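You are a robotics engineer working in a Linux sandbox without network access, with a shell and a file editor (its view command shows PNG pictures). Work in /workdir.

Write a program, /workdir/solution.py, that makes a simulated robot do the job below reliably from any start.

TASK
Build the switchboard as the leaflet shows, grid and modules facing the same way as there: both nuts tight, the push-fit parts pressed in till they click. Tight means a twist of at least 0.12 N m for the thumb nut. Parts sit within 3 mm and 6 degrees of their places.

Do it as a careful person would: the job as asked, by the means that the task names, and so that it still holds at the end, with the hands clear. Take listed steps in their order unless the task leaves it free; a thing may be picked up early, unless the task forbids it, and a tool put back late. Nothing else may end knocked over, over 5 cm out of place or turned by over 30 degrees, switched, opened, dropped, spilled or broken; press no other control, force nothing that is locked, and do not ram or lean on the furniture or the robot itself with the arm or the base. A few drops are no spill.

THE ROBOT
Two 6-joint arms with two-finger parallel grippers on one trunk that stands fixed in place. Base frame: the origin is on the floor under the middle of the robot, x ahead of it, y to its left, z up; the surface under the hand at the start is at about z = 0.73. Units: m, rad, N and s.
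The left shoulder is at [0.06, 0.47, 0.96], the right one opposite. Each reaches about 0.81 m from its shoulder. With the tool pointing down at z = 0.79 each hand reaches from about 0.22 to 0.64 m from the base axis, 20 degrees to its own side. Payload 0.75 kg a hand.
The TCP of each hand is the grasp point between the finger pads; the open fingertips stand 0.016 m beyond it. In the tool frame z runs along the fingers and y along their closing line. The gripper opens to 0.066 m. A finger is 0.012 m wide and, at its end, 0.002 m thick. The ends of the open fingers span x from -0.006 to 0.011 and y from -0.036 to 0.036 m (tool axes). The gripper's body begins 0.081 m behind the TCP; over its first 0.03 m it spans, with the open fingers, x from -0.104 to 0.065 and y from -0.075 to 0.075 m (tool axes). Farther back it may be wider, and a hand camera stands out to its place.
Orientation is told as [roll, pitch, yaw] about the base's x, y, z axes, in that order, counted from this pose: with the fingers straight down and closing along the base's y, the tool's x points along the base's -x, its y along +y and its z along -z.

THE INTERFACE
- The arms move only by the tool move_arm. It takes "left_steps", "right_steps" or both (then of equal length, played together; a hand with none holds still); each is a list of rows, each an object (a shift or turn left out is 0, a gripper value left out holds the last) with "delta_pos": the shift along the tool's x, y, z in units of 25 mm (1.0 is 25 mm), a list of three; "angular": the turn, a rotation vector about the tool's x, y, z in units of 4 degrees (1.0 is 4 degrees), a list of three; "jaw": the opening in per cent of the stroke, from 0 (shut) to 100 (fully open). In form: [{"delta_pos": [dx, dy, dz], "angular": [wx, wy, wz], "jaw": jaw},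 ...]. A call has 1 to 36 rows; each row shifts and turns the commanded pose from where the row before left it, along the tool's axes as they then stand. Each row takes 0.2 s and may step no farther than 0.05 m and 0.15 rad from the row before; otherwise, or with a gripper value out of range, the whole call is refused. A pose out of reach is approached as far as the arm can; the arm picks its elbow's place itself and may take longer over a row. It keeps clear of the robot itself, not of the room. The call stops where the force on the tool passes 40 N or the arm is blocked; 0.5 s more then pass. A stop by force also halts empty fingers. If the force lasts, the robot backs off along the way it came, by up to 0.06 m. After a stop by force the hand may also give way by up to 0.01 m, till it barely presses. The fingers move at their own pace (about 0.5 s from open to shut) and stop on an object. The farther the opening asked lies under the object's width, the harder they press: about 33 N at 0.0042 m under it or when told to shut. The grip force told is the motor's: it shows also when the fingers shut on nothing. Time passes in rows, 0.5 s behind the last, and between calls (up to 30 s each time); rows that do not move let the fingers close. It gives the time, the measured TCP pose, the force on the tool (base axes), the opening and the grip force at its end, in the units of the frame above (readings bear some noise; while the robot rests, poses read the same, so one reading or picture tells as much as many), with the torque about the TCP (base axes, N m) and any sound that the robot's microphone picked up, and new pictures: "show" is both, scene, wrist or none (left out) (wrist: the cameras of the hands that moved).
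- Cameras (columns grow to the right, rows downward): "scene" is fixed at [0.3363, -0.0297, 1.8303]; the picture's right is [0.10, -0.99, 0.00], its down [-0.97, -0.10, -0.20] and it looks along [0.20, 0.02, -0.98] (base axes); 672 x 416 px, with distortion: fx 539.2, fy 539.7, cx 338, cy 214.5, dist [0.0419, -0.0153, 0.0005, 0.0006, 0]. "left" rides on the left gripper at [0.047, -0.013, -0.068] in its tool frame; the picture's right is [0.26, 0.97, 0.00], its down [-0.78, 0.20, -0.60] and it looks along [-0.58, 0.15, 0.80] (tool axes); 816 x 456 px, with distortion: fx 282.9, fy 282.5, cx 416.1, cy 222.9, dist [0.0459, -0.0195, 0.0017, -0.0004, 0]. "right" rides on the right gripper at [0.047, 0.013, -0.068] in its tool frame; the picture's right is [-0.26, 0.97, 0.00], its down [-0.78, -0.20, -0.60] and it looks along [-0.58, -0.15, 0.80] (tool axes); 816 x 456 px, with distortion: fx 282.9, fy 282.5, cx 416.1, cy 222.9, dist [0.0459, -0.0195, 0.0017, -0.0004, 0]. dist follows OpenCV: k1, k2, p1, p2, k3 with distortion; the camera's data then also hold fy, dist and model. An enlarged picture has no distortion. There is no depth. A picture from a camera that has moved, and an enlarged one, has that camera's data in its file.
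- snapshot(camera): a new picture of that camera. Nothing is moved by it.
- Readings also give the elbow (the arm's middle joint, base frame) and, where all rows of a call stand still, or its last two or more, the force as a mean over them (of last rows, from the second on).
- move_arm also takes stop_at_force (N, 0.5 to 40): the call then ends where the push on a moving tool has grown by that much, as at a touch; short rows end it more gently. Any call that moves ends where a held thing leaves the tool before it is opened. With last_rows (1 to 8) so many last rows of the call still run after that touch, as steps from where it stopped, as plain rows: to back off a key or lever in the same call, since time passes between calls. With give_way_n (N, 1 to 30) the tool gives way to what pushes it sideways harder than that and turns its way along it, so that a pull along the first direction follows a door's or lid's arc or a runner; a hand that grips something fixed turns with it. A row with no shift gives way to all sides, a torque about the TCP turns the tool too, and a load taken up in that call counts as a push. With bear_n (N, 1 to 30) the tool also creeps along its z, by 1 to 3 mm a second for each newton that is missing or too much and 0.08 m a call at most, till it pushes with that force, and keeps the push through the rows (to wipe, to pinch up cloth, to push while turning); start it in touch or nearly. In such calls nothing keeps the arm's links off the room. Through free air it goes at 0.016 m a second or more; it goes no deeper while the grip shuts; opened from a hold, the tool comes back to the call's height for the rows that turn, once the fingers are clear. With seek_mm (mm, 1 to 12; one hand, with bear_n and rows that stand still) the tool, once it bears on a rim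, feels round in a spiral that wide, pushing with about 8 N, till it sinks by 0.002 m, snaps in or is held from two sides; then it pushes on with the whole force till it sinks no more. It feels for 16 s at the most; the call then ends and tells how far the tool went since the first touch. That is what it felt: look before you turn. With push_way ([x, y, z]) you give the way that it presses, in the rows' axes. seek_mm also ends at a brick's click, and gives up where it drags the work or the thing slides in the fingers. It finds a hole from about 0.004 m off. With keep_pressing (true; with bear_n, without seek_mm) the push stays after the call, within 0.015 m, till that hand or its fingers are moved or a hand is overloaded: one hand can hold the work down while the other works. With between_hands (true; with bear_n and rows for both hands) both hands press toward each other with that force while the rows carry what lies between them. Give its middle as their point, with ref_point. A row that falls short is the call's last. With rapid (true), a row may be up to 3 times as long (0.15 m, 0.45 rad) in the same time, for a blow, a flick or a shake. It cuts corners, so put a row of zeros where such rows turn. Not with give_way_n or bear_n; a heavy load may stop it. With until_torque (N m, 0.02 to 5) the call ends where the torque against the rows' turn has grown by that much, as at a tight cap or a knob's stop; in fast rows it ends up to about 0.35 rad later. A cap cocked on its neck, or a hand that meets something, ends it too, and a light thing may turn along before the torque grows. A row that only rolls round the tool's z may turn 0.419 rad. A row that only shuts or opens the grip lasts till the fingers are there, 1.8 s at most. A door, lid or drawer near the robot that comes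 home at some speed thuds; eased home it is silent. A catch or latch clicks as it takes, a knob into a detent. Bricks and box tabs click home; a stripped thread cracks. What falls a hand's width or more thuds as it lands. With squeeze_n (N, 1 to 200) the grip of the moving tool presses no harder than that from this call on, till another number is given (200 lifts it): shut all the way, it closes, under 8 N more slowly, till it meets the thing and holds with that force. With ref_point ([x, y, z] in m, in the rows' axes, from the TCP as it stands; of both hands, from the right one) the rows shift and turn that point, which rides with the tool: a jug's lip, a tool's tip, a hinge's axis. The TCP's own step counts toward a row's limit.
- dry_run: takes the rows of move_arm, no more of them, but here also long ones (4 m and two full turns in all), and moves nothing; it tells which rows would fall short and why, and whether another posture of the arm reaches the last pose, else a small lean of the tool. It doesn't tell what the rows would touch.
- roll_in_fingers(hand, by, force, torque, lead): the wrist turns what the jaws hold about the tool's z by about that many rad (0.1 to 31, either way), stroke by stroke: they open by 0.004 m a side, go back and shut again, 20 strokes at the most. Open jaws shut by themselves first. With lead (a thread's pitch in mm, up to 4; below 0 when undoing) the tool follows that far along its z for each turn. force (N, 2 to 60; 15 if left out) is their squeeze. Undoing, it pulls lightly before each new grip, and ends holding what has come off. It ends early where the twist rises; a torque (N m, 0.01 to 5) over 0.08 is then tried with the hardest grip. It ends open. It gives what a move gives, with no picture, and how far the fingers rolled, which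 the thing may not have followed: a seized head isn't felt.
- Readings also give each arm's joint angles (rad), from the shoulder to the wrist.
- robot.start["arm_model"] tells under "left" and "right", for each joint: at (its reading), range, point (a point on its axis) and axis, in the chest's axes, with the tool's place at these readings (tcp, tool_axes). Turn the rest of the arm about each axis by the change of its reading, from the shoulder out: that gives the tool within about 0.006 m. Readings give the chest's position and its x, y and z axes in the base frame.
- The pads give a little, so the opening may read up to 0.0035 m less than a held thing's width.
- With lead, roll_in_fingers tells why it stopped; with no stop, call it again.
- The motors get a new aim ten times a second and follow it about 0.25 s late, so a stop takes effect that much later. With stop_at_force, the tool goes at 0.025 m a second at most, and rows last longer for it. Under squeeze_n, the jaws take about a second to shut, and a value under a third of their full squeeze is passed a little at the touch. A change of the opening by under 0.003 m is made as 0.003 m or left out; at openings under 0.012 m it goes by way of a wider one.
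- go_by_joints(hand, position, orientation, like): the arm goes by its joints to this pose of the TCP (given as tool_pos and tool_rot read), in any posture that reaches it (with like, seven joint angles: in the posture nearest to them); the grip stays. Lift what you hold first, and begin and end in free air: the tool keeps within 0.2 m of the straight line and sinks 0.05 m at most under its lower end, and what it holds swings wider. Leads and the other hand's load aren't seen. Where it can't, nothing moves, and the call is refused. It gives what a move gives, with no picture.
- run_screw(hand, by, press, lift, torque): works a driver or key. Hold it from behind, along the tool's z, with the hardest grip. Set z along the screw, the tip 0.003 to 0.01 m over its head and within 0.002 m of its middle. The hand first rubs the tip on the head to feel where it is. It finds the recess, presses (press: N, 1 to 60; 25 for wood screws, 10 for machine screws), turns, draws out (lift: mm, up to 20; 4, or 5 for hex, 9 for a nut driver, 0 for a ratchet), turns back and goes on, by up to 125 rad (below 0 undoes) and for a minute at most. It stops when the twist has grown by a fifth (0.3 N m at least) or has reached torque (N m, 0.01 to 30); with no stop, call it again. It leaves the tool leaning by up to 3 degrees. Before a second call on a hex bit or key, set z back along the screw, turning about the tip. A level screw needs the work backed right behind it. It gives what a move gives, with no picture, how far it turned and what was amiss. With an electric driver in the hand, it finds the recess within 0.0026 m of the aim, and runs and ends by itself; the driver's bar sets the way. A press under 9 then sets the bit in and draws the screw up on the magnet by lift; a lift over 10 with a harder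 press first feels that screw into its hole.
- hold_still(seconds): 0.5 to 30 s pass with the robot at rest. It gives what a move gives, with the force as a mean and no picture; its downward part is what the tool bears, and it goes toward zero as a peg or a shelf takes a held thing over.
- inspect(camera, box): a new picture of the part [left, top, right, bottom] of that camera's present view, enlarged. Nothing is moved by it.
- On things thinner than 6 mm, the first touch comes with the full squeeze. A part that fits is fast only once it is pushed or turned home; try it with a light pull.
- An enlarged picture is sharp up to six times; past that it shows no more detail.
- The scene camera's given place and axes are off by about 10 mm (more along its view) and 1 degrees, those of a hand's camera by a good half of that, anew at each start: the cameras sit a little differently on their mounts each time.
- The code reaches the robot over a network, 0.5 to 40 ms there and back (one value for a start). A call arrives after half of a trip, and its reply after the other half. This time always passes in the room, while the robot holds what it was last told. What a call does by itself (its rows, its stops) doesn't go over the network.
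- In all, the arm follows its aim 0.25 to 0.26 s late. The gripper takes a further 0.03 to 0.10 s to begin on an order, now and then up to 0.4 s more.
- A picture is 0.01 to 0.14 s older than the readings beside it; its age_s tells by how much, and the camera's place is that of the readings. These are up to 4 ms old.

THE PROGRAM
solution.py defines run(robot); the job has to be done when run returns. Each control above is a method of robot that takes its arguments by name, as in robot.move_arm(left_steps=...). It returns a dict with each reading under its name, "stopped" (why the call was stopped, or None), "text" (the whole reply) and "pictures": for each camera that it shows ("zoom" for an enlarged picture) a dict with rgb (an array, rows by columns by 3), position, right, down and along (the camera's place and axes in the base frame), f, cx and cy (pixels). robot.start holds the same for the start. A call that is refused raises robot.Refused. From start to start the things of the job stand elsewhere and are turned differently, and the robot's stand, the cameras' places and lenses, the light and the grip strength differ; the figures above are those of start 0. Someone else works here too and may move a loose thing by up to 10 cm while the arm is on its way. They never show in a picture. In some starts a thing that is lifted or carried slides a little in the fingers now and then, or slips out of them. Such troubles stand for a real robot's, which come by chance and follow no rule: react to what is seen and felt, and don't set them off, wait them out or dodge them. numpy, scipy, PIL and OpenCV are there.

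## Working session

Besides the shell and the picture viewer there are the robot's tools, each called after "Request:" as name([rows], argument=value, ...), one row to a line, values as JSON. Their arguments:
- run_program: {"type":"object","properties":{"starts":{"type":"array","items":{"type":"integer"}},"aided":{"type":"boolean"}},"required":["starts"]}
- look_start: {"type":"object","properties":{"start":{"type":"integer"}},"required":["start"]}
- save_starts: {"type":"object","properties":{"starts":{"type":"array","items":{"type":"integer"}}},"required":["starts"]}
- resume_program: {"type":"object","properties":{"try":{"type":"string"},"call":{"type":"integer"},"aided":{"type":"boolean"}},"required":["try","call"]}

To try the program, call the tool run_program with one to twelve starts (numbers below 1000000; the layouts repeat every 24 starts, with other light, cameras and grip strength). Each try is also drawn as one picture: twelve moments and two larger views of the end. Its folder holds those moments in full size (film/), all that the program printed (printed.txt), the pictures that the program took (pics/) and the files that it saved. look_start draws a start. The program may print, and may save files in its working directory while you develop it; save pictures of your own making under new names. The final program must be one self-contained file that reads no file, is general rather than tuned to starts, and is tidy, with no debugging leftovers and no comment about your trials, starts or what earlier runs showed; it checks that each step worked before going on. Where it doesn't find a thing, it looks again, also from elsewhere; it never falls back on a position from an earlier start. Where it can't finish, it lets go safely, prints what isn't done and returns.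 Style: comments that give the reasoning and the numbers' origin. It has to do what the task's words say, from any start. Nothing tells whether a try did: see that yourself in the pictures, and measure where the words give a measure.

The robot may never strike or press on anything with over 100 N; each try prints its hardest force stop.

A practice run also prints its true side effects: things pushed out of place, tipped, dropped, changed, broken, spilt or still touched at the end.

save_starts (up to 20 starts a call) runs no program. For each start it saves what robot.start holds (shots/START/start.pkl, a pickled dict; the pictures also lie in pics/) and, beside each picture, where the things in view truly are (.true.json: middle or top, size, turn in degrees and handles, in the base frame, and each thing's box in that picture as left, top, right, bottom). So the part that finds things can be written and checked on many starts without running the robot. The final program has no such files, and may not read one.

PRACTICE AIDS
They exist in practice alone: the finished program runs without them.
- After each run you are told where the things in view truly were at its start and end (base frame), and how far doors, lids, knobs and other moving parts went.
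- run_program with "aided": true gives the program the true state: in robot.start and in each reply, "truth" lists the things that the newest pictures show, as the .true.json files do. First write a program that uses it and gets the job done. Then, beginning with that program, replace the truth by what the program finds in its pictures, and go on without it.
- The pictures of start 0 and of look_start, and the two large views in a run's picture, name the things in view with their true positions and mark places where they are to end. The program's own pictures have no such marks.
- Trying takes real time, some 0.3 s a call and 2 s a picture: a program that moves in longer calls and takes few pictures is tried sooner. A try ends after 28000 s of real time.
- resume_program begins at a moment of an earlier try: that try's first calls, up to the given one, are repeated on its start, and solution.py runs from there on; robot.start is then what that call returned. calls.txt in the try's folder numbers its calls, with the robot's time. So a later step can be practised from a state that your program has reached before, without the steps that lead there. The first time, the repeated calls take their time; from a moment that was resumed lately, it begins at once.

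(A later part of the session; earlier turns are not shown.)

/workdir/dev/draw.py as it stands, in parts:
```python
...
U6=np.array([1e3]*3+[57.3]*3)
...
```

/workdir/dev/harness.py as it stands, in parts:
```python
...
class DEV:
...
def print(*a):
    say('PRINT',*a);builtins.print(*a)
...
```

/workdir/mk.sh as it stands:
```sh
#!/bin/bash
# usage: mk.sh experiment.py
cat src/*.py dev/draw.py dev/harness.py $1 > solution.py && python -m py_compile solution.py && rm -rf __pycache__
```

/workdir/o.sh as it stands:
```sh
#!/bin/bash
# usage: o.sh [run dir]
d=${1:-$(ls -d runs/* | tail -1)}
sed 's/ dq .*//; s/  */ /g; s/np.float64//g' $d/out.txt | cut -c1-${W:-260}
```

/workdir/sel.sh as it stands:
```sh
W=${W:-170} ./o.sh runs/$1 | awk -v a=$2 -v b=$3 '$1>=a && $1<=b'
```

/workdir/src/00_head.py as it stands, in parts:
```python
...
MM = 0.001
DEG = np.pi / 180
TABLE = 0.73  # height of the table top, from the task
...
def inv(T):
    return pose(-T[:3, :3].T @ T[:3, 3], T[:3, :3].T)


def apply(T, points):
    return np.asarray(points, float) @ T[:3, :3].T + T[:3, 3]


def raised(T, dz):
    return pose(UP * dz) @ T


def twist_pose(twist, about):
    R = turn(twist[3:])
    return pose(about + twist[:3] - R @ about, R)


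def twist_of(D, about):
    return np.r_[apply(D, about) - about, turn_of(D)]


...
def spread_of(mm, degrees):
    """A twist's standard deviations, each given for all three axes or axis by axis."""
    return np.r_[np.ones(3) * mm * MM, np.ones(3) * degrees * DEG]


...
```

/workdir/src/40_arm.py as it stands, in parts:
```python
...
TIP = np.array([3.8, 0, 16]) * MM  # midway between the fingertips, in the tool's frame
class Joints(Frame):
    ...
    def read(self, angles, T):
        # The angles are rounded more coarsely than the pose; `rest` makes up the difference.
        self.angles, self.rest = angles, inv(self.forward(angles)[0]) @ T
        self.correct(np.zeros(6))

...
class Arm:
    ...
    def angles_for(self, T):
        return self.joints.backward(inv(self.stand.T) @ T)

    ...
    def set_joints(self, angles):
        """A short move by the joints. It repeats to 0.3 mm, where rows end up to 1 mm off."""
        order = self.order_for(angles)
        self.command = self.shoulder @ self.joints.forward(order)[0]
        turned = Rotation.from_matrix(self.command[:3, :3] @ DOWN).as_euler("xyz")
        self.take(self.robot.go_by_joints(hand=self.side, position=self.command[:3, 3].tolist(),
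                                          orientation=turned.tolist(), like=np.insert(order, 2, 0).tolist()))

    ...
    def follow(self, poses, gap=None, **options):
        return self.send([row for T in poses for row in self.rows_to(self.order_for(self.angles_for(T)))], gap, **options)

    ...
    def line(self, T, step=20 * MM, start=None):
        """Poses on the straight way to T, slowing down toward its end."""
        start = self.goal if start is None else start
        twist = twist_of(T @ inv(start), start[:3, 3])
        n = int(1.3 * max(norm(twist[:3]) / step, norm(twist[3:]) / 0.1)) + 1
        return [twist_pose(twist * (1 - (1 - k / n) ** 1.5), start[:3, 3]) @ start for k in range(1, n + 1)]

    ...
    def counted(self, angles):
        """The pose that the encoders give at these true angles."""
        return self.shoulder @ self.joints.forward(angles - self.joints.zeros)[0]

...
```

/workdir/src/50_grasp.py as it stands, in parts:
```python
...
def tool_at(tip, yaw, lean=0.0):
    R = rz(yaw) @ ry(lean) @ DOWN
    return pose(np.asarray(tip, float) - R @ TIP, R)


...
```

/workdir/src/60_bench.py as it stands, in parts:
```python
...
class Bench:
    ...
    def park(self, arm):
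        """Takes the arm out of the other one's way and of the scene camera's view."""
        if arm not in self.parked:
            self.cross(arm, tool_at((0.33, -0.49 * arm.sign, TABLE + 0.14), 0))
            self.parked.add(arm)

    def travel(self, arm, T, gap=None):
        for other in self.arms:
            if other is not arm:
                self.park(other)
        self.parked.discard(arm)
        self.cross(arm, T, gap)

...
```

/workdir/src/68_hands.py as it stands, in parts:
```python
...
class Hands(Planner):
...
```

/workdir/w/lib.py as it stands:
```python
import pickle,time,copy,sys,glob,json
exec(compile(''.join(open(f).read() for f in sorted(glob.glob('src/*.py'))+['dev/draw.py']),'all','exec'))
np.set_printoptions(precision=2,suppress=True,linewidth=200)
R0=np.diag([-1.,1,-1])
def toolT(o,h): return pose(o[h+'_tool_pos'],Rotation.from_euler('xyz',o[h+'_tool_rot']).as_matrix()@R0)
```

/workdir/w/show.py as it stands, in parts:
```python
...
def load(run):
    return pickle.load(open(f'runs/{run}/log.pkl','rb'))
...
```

View /workdir/runs/027_start28/film.png

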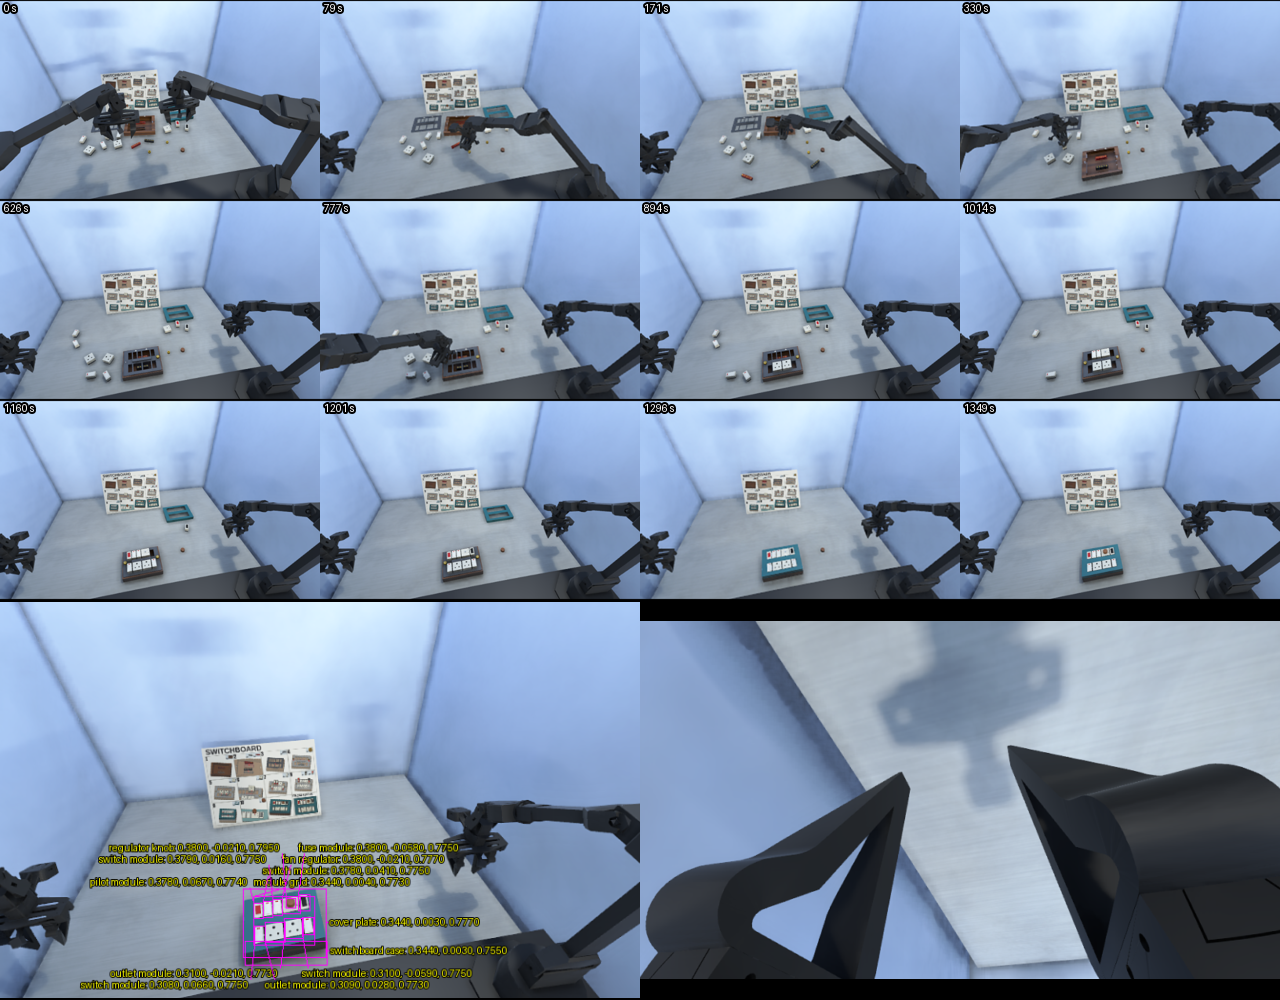

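```bash
cd /workdir && W=175 ./sel.sh 027_start28 1205 1315 | awk '!/TRUTH/ || /cover|knob/' | grep -v squeeze | sed 's/look \[[^]]*\]//'
```

```text
1206 1243.1 r 1 tip [ 582.3 -303.6 17.6] err [-0.6 0.6 -1.5 0. 0. 0.4] F [-1.1 -0.4 4. ] Tz -0.01 gap 23.1
1207 1244.5 r 4 tip [ 582.1 -303.8 37.8] err [-0.9 0.4 -1.3 -0. 0.1 -0.2] F [-1.1 -0.9 -3. ] Tz 0.0 gap 23.1
1208 1244.5  cov:56 kno:78 HELD [ 6.1 0.2 33.5 -0.5 5.9 179.9]
1208 1244.5 ===== insert
1208 1244.5 ## insert right cover@(581,-304)
1209 1250.7 r 25 tip [345.6 -0.5 85.7] err [-2. -1.2 -2. -0.1 -0.1 0. ] F [0.1 0.1 0.8] Tz 0.04 gap 23.1
1210 1250.7  cas:99 gri:31 cov:66 out:97 out:95 reg:81 swi:92 pil:57 fus:96 HELD [ 6.1 0.1 33.5 -0.4 5.9 179.9]
1210 1250.7 REL cover [ 0.9 -1.8 32.2 0. -0.1 -0. ]
1211 1252.6 r 4 tip [346. 0.7 64. ] err [-1.5 0. -2.7 -0.3 0.2 0.3] F [0.8 1. 0.5] Tz 0.01 gap 23.1
1212 1252.6  cov:65 out:98 out:90 reg:68 swi:80 pil:61 fus:80 HELD [ 5.9 0.1 33.5 -0.5 6. 179.8]
1212 1252.6 REL cover [-0.1 -1.6 10.5 -0.1 -0.4 0.2]
1216 1255.6  cov:77 out:98 out:94 reg:89 pil:73 fus:92 HELD [ 6. 0.1 33.5 -0.4 5.9 179.9]
1216 1255.6 REL cover [ 0.5 0.9 5.8 0.1 -0.1 0.2]
1220 1258.7  cov:83 out:98 out:95 reg:81 swi:59 pil:67 fus:84 HELD [ 5.9 -0.4 33.3 0.2 5.9 179.8]
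1220 1258.7 REL cover [-0.1 -0.6 6.1 -0.7 0. 0.1]
1224 1261.8  cov:86 out:90 out:96 reg:78 swi:75 pil:73 fus:81 HELD [ 5.8 -0.2 33.4 -0.2 6. 179.5]
1224 1261.8 REL cover [ 0.7 -0.7 6. 0.1 -0.1 -0.1]
1228 1265.0  cov:75 out:97 out:94 reg:82 swi:83 pil:64 fus:86 HELD [ 5.9 0.1 33.5 -0.4 6. 179.9]
1228 1265.0 REL cover [-0.3 -0.3 6.8 0.3 -0.1 0.2]
1231 1267.3  cov:79 out:98 out:95 reg:83 swi:82 pil:66 fus:88 HELD [ 5.7 -0. 33.5 -0.4 6. 179.6]
1231 1267.3 REL cover [-1. -0.7 6. 0. -0.1 -0.1]
1233 1269.8 r 1 tip [347.1 0.9 60.4] err [ 0.3 -0.3 0.8 -0.1 -0.1 0.1] F [ 0. -0.6 1.5] Tz -0.01 gap 29.1
1234 1271.4 r 5 tip [348.2 1.5 99.9] err [ 1.4 0.3 0.3 0.1 -0.3 -0.3] F [ 0. -0.5 -1.6] Tz 0.02 gap 29.1
1235 1272.3 r 1 tip [348.4 1.8 102.3] err [ 1.6 0.6 2.7 -0. -0.4 -0.3] F [-0.5 -0.3 -2.1] Tz -0.01 gap 50.2
1236 1272.3  cov:60 out:97 out:93 reg:94 swi:95 swi:87 swi:94 pil:92 fus:97
1236 1272.3 REL cover [-0.3 0.3 0.2 0. -0. -0.2]
1236 1272.3 TRUTH cover plate [0.344, 0.004, 0.778] -89.0 0 [0.767, 0.789]
1236 1272.3 ## press cover@(347,0)
1237 1274.6 r 5 tip [347.8 1.9 71.2] err [ 0.1 1.6 -1.9 0.1 -0.2 0.3] F [1.8 1. 1.2] Tz 0.02 gap 18.2
1238 1274.6  cov:60 out:97 out:96 reg:93 swi:97 pil:91 fus:89
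1238 1274.6 REL cover [-0.5 0.4 0.2 0. -0. -0.3]
1246 1282.0 r 1 tip [348. 0.9 59.2] err [-0.3 0.6 0. 0.2 0.1 -0.2] F [1.7 0.9 8. ] Tz 0.03 gap 18.2
1247 1282.8 r 1 tip [348. 0.7 59.1] err [-0.2 0.4 -0.1 0.1 -0.1 -0.2] F [-0.9 -1.8 11.9] Tz 0.0 gap 18.2
1248 1283.6 r 1 tip [348. 0.7 59.1] err [-0.3 0.4 -0.1 -0.1 -0.1 -0.1] F [-1.9 -3.8 13.6] Tz 0.02 gap 18.2
1249 1284.3 r 1 tip [348. 0.8 58.9] err [-0.3 0.5 -0.3 0.1 -0.1 -0.2] F [-1.7 -4.1 18.8] Tz 0.01 gap 18.2
1250 1285.1 r 1 tip [348. 0.9 58.9] err [-0.3 0.6 -0.3 0.1 -0.1 -0.2] F [-0.3 -2. 18.9] Tz -0.03 gap 18.2
1251 1285.8 move_arm {} | None | heard: snap
1251 1285.8 r 1 tip [347.8 0.8 58.5] err [-0.5 0.4 -0.7 0.1 -0. -0.2] F [-0.9 -4. 22.8] Tz 0.08 gap 18.2
1253 1287.4 r 1 tip [348.3 1.6 65.3] err [ 0.5 0.9 1.9 0.3 -0.3 0. ] F [ 0.3 0.6 -2.2] Tz 0.02 gap 18.2
1254 1288.3 r 1 tip [348.1 1.9 67.4] err [ 0.3 1.1 3.9 0.2 -0.2 -0. ] F [ 0.1 -1.4 -2. ] Tz 0.0 gap 24.2
1255 1289.9 r 5 tip [347.6 0.7 104.8] err [-0.2 -0. 1.3 0.1 -0.1 0. ] F [-0.3 -0.9 -2. ] Tz 0.0 gap 24.2
1256 1290.8 r 1 tip [348.2 1.2 106.7] err [ 0.4 0.4 3.2 0.1 -0.2 0.2] F [-0.4 -0.4 -3.2] Tz 0.03 gap 50.2
1257 1290.8  cov:77 out:97 out:93 reg:94 swi:95 swi:88 swi:96 pil:91 fus:95
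1257 1290.8 REL cover [-0.5 0.5 -1.3 0. -0. -0.3]
1257 1290.8 TRUTH cover plate [0.344, 0.003, 0.777] -89.0 0 [0.766, 0.788]
1257 1290.8 ## survey
1258 1295.5 r 18 tip [ 330.4 -488.8 139.4] err [ 0.4 1.2 -0.6 -0. 0.1 -0.2] F [ 4.2 0.1 -0.6] Tz 0.0 gap 50.2
1260 1295.5  cas:62 cov:66 out:96 out:95 reg:96 swi:95 swi:94 swi:95 swi:95 pil:92 fus:91 kno:90
1261 1295.5 AUDIT ['nut 169mm 0deg']
1261 1295.5 ===== advance 15 knob
1261 1295.5 ## pick knob@(389,-246) right c0.0 lean0 w24
1262 1300.0 r 14 tip [ 389. -243.8 47.9] err [-0.3 2.4 -0.2 0.2 0.1 0.2] F [-0.1 -0.1 0.5] Tz -0.02 gap 40.3
1263 1300.0  cas:71 kno:66
1264 1301.6 r 4 tip [ 388.8 -244.3 18.3] err [-0.4 1.9 -0.7 0.1 0.2 0.1] F [0.7 0.1 1. ] Tz -0.01 gap 34.3
1265 1301.6  kno:58
1271 1307.1 r 1 tip [ 391.7 -245.3 2.3] err [ 1.6 1.6 -1. 0.2 -0.3 0.1] F [-0.9 -1. 1.7] Tz 0.02 gap 23.1
1272 1308.5 r 4 tip [ 391.2 -244.9 24.8] err [ 1.1 2. 1.4 0.1 -0.2 0.4] F [ 1.8 1.2 -2.4] Tz -0.01 gap 23.1
1273 1308.5  kno:71 HELD [ 5.3 0.6 18.2 1.1 0.5 -29.9]
1273 1308.5 ===== insert
1273 1308.5 ## insert right knob@(389,-245)
1274 1312.4 r 16 tip [383.4 -25.5 97.2] err [-0.4 -1.1 -1.4 -0.1 0. 0.2] F [-3.8 -4.6 -0.3] Tz 0.02 gap 23.1
1275 1312.4  cov:48 out:98 out:96 reg:85 swi:91 swi:97 fus:92 kno:81 HELD [ 5.6 0.4 18. 1.1 0.7 -29.8]
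1275 1312.4 REL knob [ 1.3 0.1 36.8 -0.1 -0.1 120.2]
1276 1314.2 r 4 tip [383.1 -24.7 76.4] err [-0.5 -0.6 -1. -0. -0.1 0.4] F [1.1 1. 1. ] Tz 0.0 gap 23.1
1277 1314.2  cov:48 out:97 out:97 reg:96 swi:71 swi:90 fus:91 kno:73 HELD [ 5.4 0.3 17.8 0.1 1.3 -29.8]
1277 1314.2 REL knob [ 0.1 -0.3 16.1 0.6 -1. 120.5]
1281 1317.4  cov:47 out:97 out:97 reg:96 swi:75 swi:89 fus:91 kno:75 HELD [ 5.1 0.4 17.9 -0.4 1.7 -29.7]
1281 1317.4 REL knob [ -0.8 0.4 9.7 0.3 -0.4 120. ]
1285 1320.7  cov:45 out:98 out:96 reg:97 swi:68 swi:91 fus:91 kno:72 HELD [ 5. 0.3 18.1 -0.5 1.8 -29.7]
1285 1320.7 REL knob [ 0.9 -1.6 7.5 -0.2 -0.5 120.2]
1286 1322.0 go_by_joints {'hand': 'right'} | None | heard: pop
1289 1323.8  cov:46 out:97 out:97 reg:96 swi:68 swi:92 fus:92 kno:74 HELD [ 4.9 0.2 18.3 -0.6 2. -29.7]
1289 1323.8 REL knob [ 0.4 -0.7 9.1 -0.2 -0.4 120. ]
1293 1327.0  cov:47 out:97 out:97 reg:96 swi:74 swi:92 fus:91 kno:75 HELD [ 4.8 0.1 18.8 -0.7 2.3 -29.7]
1293 1327.0 REL knob [ -1.1 0.9 12.6 0.2 -0.2 120. ]
1297 1330.1  cov:45 out:98 out:97 reg:95 swi:73 swi:89 fus:92 kno:81 HELD [ 4.6 -0. 18.7 -0. 2.3 -29.7]
1297 1330.1 REL knob [ -0.3 0.9 12.4 -0.5 0.7 119.9]
1301 1333.3  cov:47 out:97 out:97 reg:95 swi:71 swi:91 fus:92 kno:75 HELD [ 4.7 0.1 18.9 0.1 2.7 -29.7]
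1301 1333.3 REL knob [ -0.3 0.2 11.5 -0.3 -0.2 120.2]
1304 1335.7  cov:44 out:97 out:96 reg:97 swi:76 swi:90 fus:92 kno:78 HELD [ 4.7 0.2 19.4 0.4 3.4 -29.7]
1304 1335.7 REL knob [ -0.1 0.2 3.8 -0.6 -0.5 119.9]
1305 1337.4 r 3 tip [383.2 -24.7 62.6] err [ 0.5 0.4 0.8 0. -0.2 0.2] F [ 4. 6.2 -1.5] Tz 0.01 gap 23.1
1306 1338.1 r 1 tip [383. -24.9 63.5] err [ 0.3 0.2 1.7 0.1 -0.3 0.2] F [ 3.6 5.3 -0.7] Tz 0.01 gap 23.1
1307 1338.9 r 1 tip [383. -24.7 61.7] err [ 0.2 0.4 -0.1 0. -0.3 0.2] F [1.7 0.2 7. ] Tz 0.04 gap 23.1
1308 1339.6 r 1 tip [382.9 -24.6 61.4] err [ 0.1 0.6 -0.5 0.1 -0.3 0.2] F [ 3. 3.4 10.3] Tz 0.01 gap 23.1
1309 1340.4 move_arm {} | None | heard: snap
1309 1340.4 r 1 tip [383.3 -24.6 60.2] err [ 0.6 0.6 -1.6 0.1 -0.2 0.1] F [ 2.8 3.5 12.8] Tz 0.03 gap 23.1
1311 1342.1 r 1 tip [383.5 -23.8 60.6] err [ 0.2 0.7 0.4 0.2 -0.2 0. ] F [1.5 3. 0.2] Tz 0.01 gap 29.1
1312 1343.7 r 5 tip [383.9 -24.3 100.8] err [ 0.6 0.3 0.5 -0.2 0. 0.1] F [-0.2 -0.3 -0.9] Tz -0.05 gap 29.1
1313 1344.6 r 1 tip [384.4 -23.9 102.2] err [1.1 0.7 2. 0.1 0.1 0.1] F [ 1.2 2.2 -2.9] Tz -0.01 gap 50.2
1314 1344.6  cov:75 out:97 out:96 reg:96 swi:86 swi:94 swi:90 pil:95 fus:93 kno:65
1314 1344.6 REL knob [-0. 0.2 -0.3 -0. -0. 0. ]
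1314 1344.6 TRUTH regulator knob [0.38, -0.021, 0.795] -51.0 0 [0.788, 0.802]
1315 1349.1 r 17 tip [ 331.9 -488.1 139.2] err [ 1.9 1.9 -0.8 0.1 0.1 -0.2] F [3.7 0. 0. ] Tz -0.02 gap 50.2
1315 1349.1 PRINT left to do 0
1315 1349.1 ===== end
1315 1349.1 real 713 s, cpu 46 s
```

```bash
cd /workdir && ls runs/027_start28/film; W=175 ./sel.sh 027_start28 621 1170 | grep -E 'REL (out|reg|swi|pil|fus)|insert|TRUTH' | awk '!/TRUTH/' | sed 's/^ *[0-9]* [0-9.]* //; s/REL [a-z]* //' | grep -v ===== | awk '/##/{printf "\n%s %s: ",$3,$4; next}{gsub(/[\[\]]/,""); printf "(%s %s %s) ",$1,$2,$3}'; echo; grep -B1 -A1 'heard: snap' runs/02[67]*/out.txt | grep -o 'F \[[^]]*\]' | awk '{gsub(/[\[\]]/,""); printf "%s ",$4}'; python -c "
import cv2,glob
f=sorted(glob.glob('runs/027_start28/film/*'));print([(x[-22:],cv2.imread(x).shape) for x in f[-3:]])"
```

```text
00_0s.png
01_79s.png
02_171s.png
03_330s.png
04_626s.png
05_777s.png
06_894s.png
07_1014s.png
08_1160s.png
09_1201s.png
10_1296s.png
11_1349s.png

right nut@(393,-158): 
left outlet@(408,180): (0.9 0.6 42.3) (-0. -0.7 20.8) (0.1 0.6 13.8) (-1. 0.5 13.4) (-0. 0.3 15.6) (-0.1 -0.5 8.4) (0.3 -0. -0.1) 
left outlet@(427,281): (-0.9 -0.7 42.2) (-1.2 0.3 19.6) (-1. -0.4 13.5) (-0.7 -0.3 13.2) (0.2 0.3 15.5) (-0.7 -0.4 7.8) (-0.2 -0.1 -0.) 
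right regulator@(556,-187): (0.4 -1.9 40.2) (-0.4 -1.2 19.) (0.2 -0.1 13.) (0.3 -0.3 8.) (0.2 -0.1 0.4) 
left switch@(309,179): (-0.8 0.5 42.1) (0.1 -1.1 20.5) (-0.3 0.3 14.) (-0.1 -0.6 8.7) (0. 0. 0.6) 
left switch@(550,379): (-0.7 0. 41.4) (-1.3 -2.2 18.) (-1. -0.7 14.) (0.2 -0.4 15.) (0.7 0.3 8.1) (-0.1 0. 0.7) 
left switch@(329,258): (-0.1 0.2 43.3) (-0.5 -0.4 21.6) (-0.2 -0.2 14.4) (0. -0.1 7.7) (0.1 -0. 0.4) 
left switch@(639,400): (1.2 -1.7 41.5) (0.2 -2.9 19.8) (-0.5 -0.4 13.2) (-0.2 -0.8 15.) (0.1 0.2 14.3) (-0.7 -0.8 5.9) (-0.4 -0.1 0.5) 
right pilot@(589,-268): (-0.4 0.1 40.1) (-0. 0.2 16.7) (2.2 2.7 12.2) (0.3 -3.1 12.1) (-0.8 -0.4 15.3) (-0.7 -0.5 16.6) (0.2 0.3 14.) (0.1 0. 10.7) (0.1 0.3 14.7) (0.5 0.1 7.) (0.3 0.1 0.6) 
right fuse@(544,-322): (-0.4 -0.2 41.5) (-0.4 -0.4 20.) (-0.5 0.1 13.6) (-0.2 -0.4 14.6) (0.2 -0.3 8.2) (-0.2 0.2 0.4) 
14.7 15.9 8.5 10.4 7.8 16.9 9.5 16.6 19.2 20.3 14.8 18.5 10.8 16.8 17.8 15.4 19.6 23.2 19.5 20.6 17. 18.8 18.6 20. 20.2 23.7 17.3 19.3 17.1 18.7 16.6 18.8 18.9 22.8 10.3 12.8 [('rt28/film/09_1201s.png', (400, 640, 3)), ('rt28/film/10_1296s.png', (400, 640, 3)), ('rt28/film/11_1349s.png', (400, 640, 3))]
```

```bash
cd /workdir && cp -r src w/bak1 && python -c "
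import cv2
a=cv2.imread('runs/027_start28/film.png')[860:990,200:380];cv2.imwrite('w/a.png',cv2.resize(a,None,fx=5,fy=5,interpolation=cv2.INTER_CUBIC))"
cat > w/e.py <<'EOF'
def land(self,T,up,rest,run_up=True,gain=.6):
    if self.wanted is not None:
        short = twist_of(self.wanted @ inv(self.counted(self.angles)), apply(self.wanted, TIP))
        self.trim = np.clip(self.trim + gain * short, -spread_of(4, 1), spread_of(4, 1))
    end = self.angles_for(twist_pose(self.trim, apply(T, TIP)) @ T)
    if run_up:
        run = self.angles_for(T) - self.angles_for(raised(T, 4 * MM))
        self.set_joints(end - np.where(run < 0, -1, 1) * np.maximum(np.abs(run), up))
        if rest: self.rest()
    self.set_joints(end);self.rest()
    self.wanted = self.counted(self.angles_for(T))
    return twist_of(self.tool.T@inv(T),apply(T,TIP))*U6,(self.angles-end)*1e3
def main(robot):
    J=DEV.job=Hands(robot);DEV.loud=False;data={}
    for a in J.arms: J.park(a)
    for k,(a,y,yaw,lean) in enumerate(((J.arms[0],.03,-90,0),(J.arms[0],-.06,-90,-24),(J.arms[1],.06,90,-24),(J.arms[1],-.02,-90,6))):
        T=tool_at((.37,y,TABLE+.08),yaw*DEG,lean*DEG)
        J.travel(a,raised(T,.03),.04)
        for v,(up,rest) in enumerate(((.004,0),(.008,0),(.008,1),(.014,0),(np.array([.005,.01,.008,.016,.016,.016]),1))):
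            a.trim=np.zeros(6)
            a.follow(a.line(raised(T,.027)));a.follow(a.line(raised(T,.006),.008))
            r=[land(a,T,up,rest) for i in range(4)]+[land(a,raised(T,-.007),up,rest,False)]
            data[k,v]=r
    pickle.dump(data,open('k.pkl','wb'))
EOF
./mk.sh w/e.py
```

```text
(no output)
```

View /workdir/w/a.png

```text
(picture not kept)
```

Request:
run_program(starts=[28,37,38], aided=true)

```text
start 28: the program ran to its end; ended at 362 s after 361 calls; force stops 0; side effects: none; picture: runs/028_start28/film.png
truly, at the start (base frame, m): switchboard case middle [0.625, -0.007, 0.755], turned -97.0 degrees; module grid middle [0.703, 0.224, 0.737], turned -92.0 degrees; red terminal bar middle [0.471, 0.031, 0.738], turned -67.0 degrees; black terminal bar middle [0.489, -0.053, 0.738], turned -108.0 degrees; thumb nut middle [0.412, -0.045, 0.735], turned -93.0 degrees; thumb nut middle [0.46, -0.162, 0.735], turned -67.0 degrees; pilot module middle [0.588, -0.263, 0.746], turned -98.0 degrees; switch module middle [0.568, 0.352, 0.747], turned -105.0 degrees; switch module middle [0.499, 0.223, 0.747], turned -64.0 degrees; fan regulator middle [0.554, -0.182, 0.749], turned -81.0 degrees; fuse module middle [0.544, -0.316, 0.746], turned -111.0 degrees; switch module middle [0.567, 0.2, 0.747], turned -116.0 degrees; outlet module middle [0.479, 0.298, 0.745], turned -121.0 degrees; outlet module middle [0.493, 0.138, 0.745], turned -78.0 degrees; switch module middle [0.559, 0.133, 0.747], turned -98.0 degrees; regulator knob middle [0.389, -0.241, 0.737], turned -82.0 degrees
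truly, at the end (base frame, m): switchboard case middle [0.625, -0.007, 0.755], turned -97.0 degrees; module grid middle [0.703, 0.224, 0.737], turned -92.0 degrees; red terminal bar middle [0.471, 0.031, 0.738], turned -67.0 degrees; black terminal bar middle [0.489, -0.053, 0.738], turned -108.0 degrees; thumb nut middle [0.412, -0.045, 0.735], turned -93.0 degrees; thumb nut middle [0.46, -0.162, 0.735], turned -67.0 degrees; switch module middle [0.568, 0.352, 0.747], turned -105.0 degrees; switch module middle [0.499, 0.223, 0.747], turned -64.0 degrees; fuse module middle [0.544, -0.316, 0.746], turned -111.0 degrees; switch module middle [0.567, 0.2, 0.747], turned -116.0 degrees; outlet module middle [0.479, 0.298, 0.745], turned -121.0 degrees; outlet module middle [0.493, 0.138, 0.745], turned -78.0 degrees; switch module middle [0.559, 0.133, 0.747], turned -98.0 degrees; regulator knob middle [0.389, -0.241, 0.737], turned -82.0 degrees; cover plate middle [0.707, -0.296, 0.741], turned -88.0 degrees

start 37: the program ran to its end; ended at 350 s after 361 calls; force stops 0; side effects: none; picture: runs/028_start37/film.png
truly, at the start (base frame, m): switchboard case middle [0.624, 0.0, 0.755], turned -100.0 degrees; module grid middle [0.722, 0.231, 0.737], turned -89.0 degrees; red terminal bar middle [0.433, -0.014, 0.738], turned -72.0 degrees; black terminal bar middle [0.508, -0.064, 0.738], turned -89.0 degrees; thumb nut middle [0.463, -0.086, 0.735], turned -71.0 degrees; thumb nut middle [0.412, -0.12, 0.735], turned -94.0 degrees; pilot module middle [0.547, -0.253, 0.746], turned -102.0 degrees; switch module middle [0.615, 0.359, 0.747], turned -86.0 degrees; switch module middle [0.467, 0.262, 0.747], turned -108.0 degrees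; fan regulator middle [0.559, -0.174, 0.749], turned -85.0 degrees; fuse module middle [0.512, -0.337, 0.746], turned -82.0 degrees; switch module middle [0.607, 0.226, 0.747], turned -105.0 degrees; outlet module middle [0.385, 0.269, 0.745], turned -105.0 degrees; outlet module middle [0.396, 0.173, 0.745], turned -80.0 degrees; switch module middle [0.488, 0.026, 0.747], turned -97.0 degrees; regulator knob middle [0.368, -0.192, 0.737], turned -91.0 degrees
truly, at the end (base frame, m): switchboard case middle [0.624, 0.0, 0.755], turned -100.0 degrees; module grid middle [0.722, 0.231, 0.737], turned -89.0 degrees; red terminal bar middle [0.433, -0.014, 0.738], turned -72.0 degrees; black terminal bar middle [0.508, -0.064, 0.738], turned -89.0 degrees; thumb nut middle [0.463, -0.086, 0.735], turned -71.0 degrees; thumb nut middle [0.412, -0.12, 0.735], turned -94.0 degrees; pilot module middle [0.547, -0.253, 0.746], turned -102.0 degrees; switch module middle [0.615, 0.359, 0.747], turned -86.0 degrees; switch module middle [0.467, 0.262, 0.747], turned -108.0 degrees; fan regulator middle [0.559, -0.174, 0.749], turned -85.0 degrees; fuse module middle [0.512, -0.337, 0.746], turned -82.0 degrees; switch module middle [0.607, 0.226, 0.747], turned -105.0 degrees; outlet module middle [0.385, 0.269, 0.745], turned -105.0 degrees; outlet module middle [0.396, 0.173, 0.745], turned -80.0 degrees; switch module middle [0.488, 0.026, 0.747], turned -97.0 degrees; regulator knob middle [0.368, -0.192, 0.737], turned -91.0 degrees

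start 38: the program ran to its end; ended at 349 s after 361 calls; force stops 0; side effects: none; picture: runs/028_start38/film.png
truly, at the start (base frame, m): switchboard case middle [0.636, -0.009, 0.755], turned -100.0 degrees; module grid middle [0.685, 0.221, 0.737], turned -93.0 degrees; red terminal bar middle [0.496, 0.043, 0.738], turned -75.0 degrees; black terminal bar middle [0.452, -0.05, 0.738], turned -92.0 degrees; thumb nut middle [0.451, -0.133, 0.735], turned -91.0 degrees; thumb nut middle [0.497, -0.221, 0.735], turned -91.0 degrees; pilot module middle [0.546, -0.284, 0.746], turned -65.0 degrees; switch module middle [0.515, 0.323, 0.747], turned -64.0 degrees; switch module middle [0.552, 0.262, 0.747], turned -104.0 degrees; fan regulator middle [0.548, -0.202, 0.749], turned -102.0 degrees; fuse module middle [0.469, -0.314, 0.746], turned -104.0 degrees; switch module middle [0.491, 0.153, 0.747], turned -79.0 degrees; outlet module middle [0.41, 0.226, 0.745], turned -120.0 degrees; outlet module middle [0.417, 0.113, 0.745], turned -117.0 degrees; switch module middle [0.558, 0.17, 0.747], turned -90.0 degrees; regulator knob middle [0.388, -0.13, 0.737], turned -113.0 degrees
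truly, at the end (base frame, m): switchboard case middle [0.636, -0.009, 0.755], turned -100.0 degrees; module grid middle [0.685, 0.221, 0.737], turned -93.0 degrees; red terminal bar middle [0.496, 0.043, 0.738], turned -75.0 degrees; black terminal bar middle [0.452, -0.05, 0.738], turned -92.0 degrees; thumb nut middle [0.451, -0.133, 0.735], turned -91.0 degrees; thumb nut middle [0.497, -0.221, 0.735], turned -91.0 degrees; pilot module middle [0.546, -0.284, 0.746], turned -65.0 degrees; switch module middle [0.515, 0.323, 0.747], turned -64.0 degrees; switch module middle [0.552, 0.262, 0.747], turned -104.0 degrees; fan regulator middle [0.548, -0.202, 0.749], turned -102.0 degrees; fuse module middle [0.469, -0.314, 0.746], turned -104.0 degrees; switch module middle [0.491, 0.153, 0.747], turned -79.0 degrees; outlet module middle [0.41, 0.226, 0.745], turned -120.0 degrees; outlet module middle [0.417, 0.113, 0.745], turned -117.0 degrees; switch module middle [0.558, 0.17, 0.747], turned -90.0 degrees; regulator knob middle [0.388, -0.13, 0.737], turned -113.0 degrees
```

```bash
cd /workdir && cat > w/k.py <<'EOF'
exec(open('w/lib.py').read())
D=[pickle.load(open(f,'rb')) for f in sorted(glob.glob('runs/%s*/k.pkl'%sys.argv[1]))]
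nv=max(v for k,v in D[0])+1
E=np.array([[[d[k,v] for v in range(nv)] for k in range(4)] for d in D]) # start,pose,variant,landing,2,6
for v in range(nv):
    e=E[:,:,v,:,0];print(v,'lat',np.sqrt((e[...,:2]**2).sum(-1).mean((0,1))),'z',e[...,2].mean((0,1)),e[...,2].std((0,1)),'jointsd',E[:,:,v,1:4,1].std(2,ddof=1).mean((0,1)))
for s in range(len(D)):
    for k in range(4): print(s,k,np.round(E[s,k,2:,1:4,1].mean((0,1)),1),np.round(E[s,k,2:,4,1].mean(0),1))
EOF
python w/k.py 028
```

```text
0 lat [1.14 0.62 0.43 0.47 0.8 ] z [-2.34 -0.37 -0.32  0.31 -0.17] [0.87 0.68 0.61 0.47 0.59] jointsd [0.7  1.77 2.62 1.91 2.95 2.14]
1 lat [0.72 0.76 1.   0.57 1.26] z [-1.83 -0.58 -0.61 -0.28 -0.01] [0.64 0.82 1.26 0.54 1.42] jointsd [0.75 1.52 3.3  2.02 3.07 3.04]
2 lat [0.8  0.86 0.58 0.94 0.8 ] z [-1.9  -0.85 -0.13 -0.46  0.09] [0.79 1.21 0.78 1.28 1.  ] jointsd [0.84 1.88 3.36 2.43 3.33 2.84]
3 lat [0.84 0.66 0.46 0.61 1.21] z [-2.12 -0.89  0.36 -0.16 -0.65] [0.79 0.86 0.44 0.69 1.76] jointsd [0.95 1.63 3.04 2.06 2.82 2.9 ]
4 lat [0.88 0.42 0.68 0.51 0.78] z [-1.94 -0.4  -0.51 -0.17  0.16] [0.77 0.47 0.84 0.83 0.57] jointsd [0.84 1.05 2.79 2.45 3.05 3.6 ]
0 0 [-0.   1.5  1.9  1.5 -2.1  0.3] [ 0.9  3.1 -2.2  1.2  1.7  1.5]
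0 1 [ 0.1  1.   3.3  1.9 -2.3 -4.4] [ 1.3  1.8  2.1 -2.  -0.2 -1.5]
0 2 [ 1.1  3.3  1.6 -0.  -2.  -1.2] [ 0.5  1.8  1.9  4.5 -1.2 -5.4]
0 3 [ 1.4  4.  -2.1 -0.3 -0.2  1.1] [ 1.9  2.  -0.5 -0.4 -0.   1.4]
1 0 [ 0.8  3.1  0.2  1.  -1.3  1.5] [ 2.5  1.1  0.9  0.7 -0.3  4.4]
1 1 [ 1.3  4.1 -0.1 -0.8 -0.9 -0.8] [ 1.6  3.9 -3.4 -2.8  4.6 -0.4]
1 2 [ 1.1  3.3  3.  -2.7 -2.6  0.2] [ 2.1  3.3  2.3 -4.  -0.6  4.2]
1 3 [ 0.1  2.3  0.4  0.9 -1.4 -0.5] [ 0.5  2.4  0.8  1.4  1.6 -1.8]
2 0 [ 0.1  1.7  2.   1.7 -1.5 -0.6] [ 0.6  3.8 -0.7  0.5  2.8 -0.6]
2 1 [ 0.6  2.6  3.8  0.8 -2.  -2.6] [ 0.6  3.1  5.4  0.8  0.1 -4.4]
2 2 [ 0.7  2.4  0.7 -1.5 -0.6 -0.8] [ 0.8  5.4 -1.  -3.1  3.1 -2.9]
2 3 [ 0.3  1.3  0.6  1.2 -1.8 -1.1] [ 1.4  3.1  1.2  1.3 -0.2  0.6]
```

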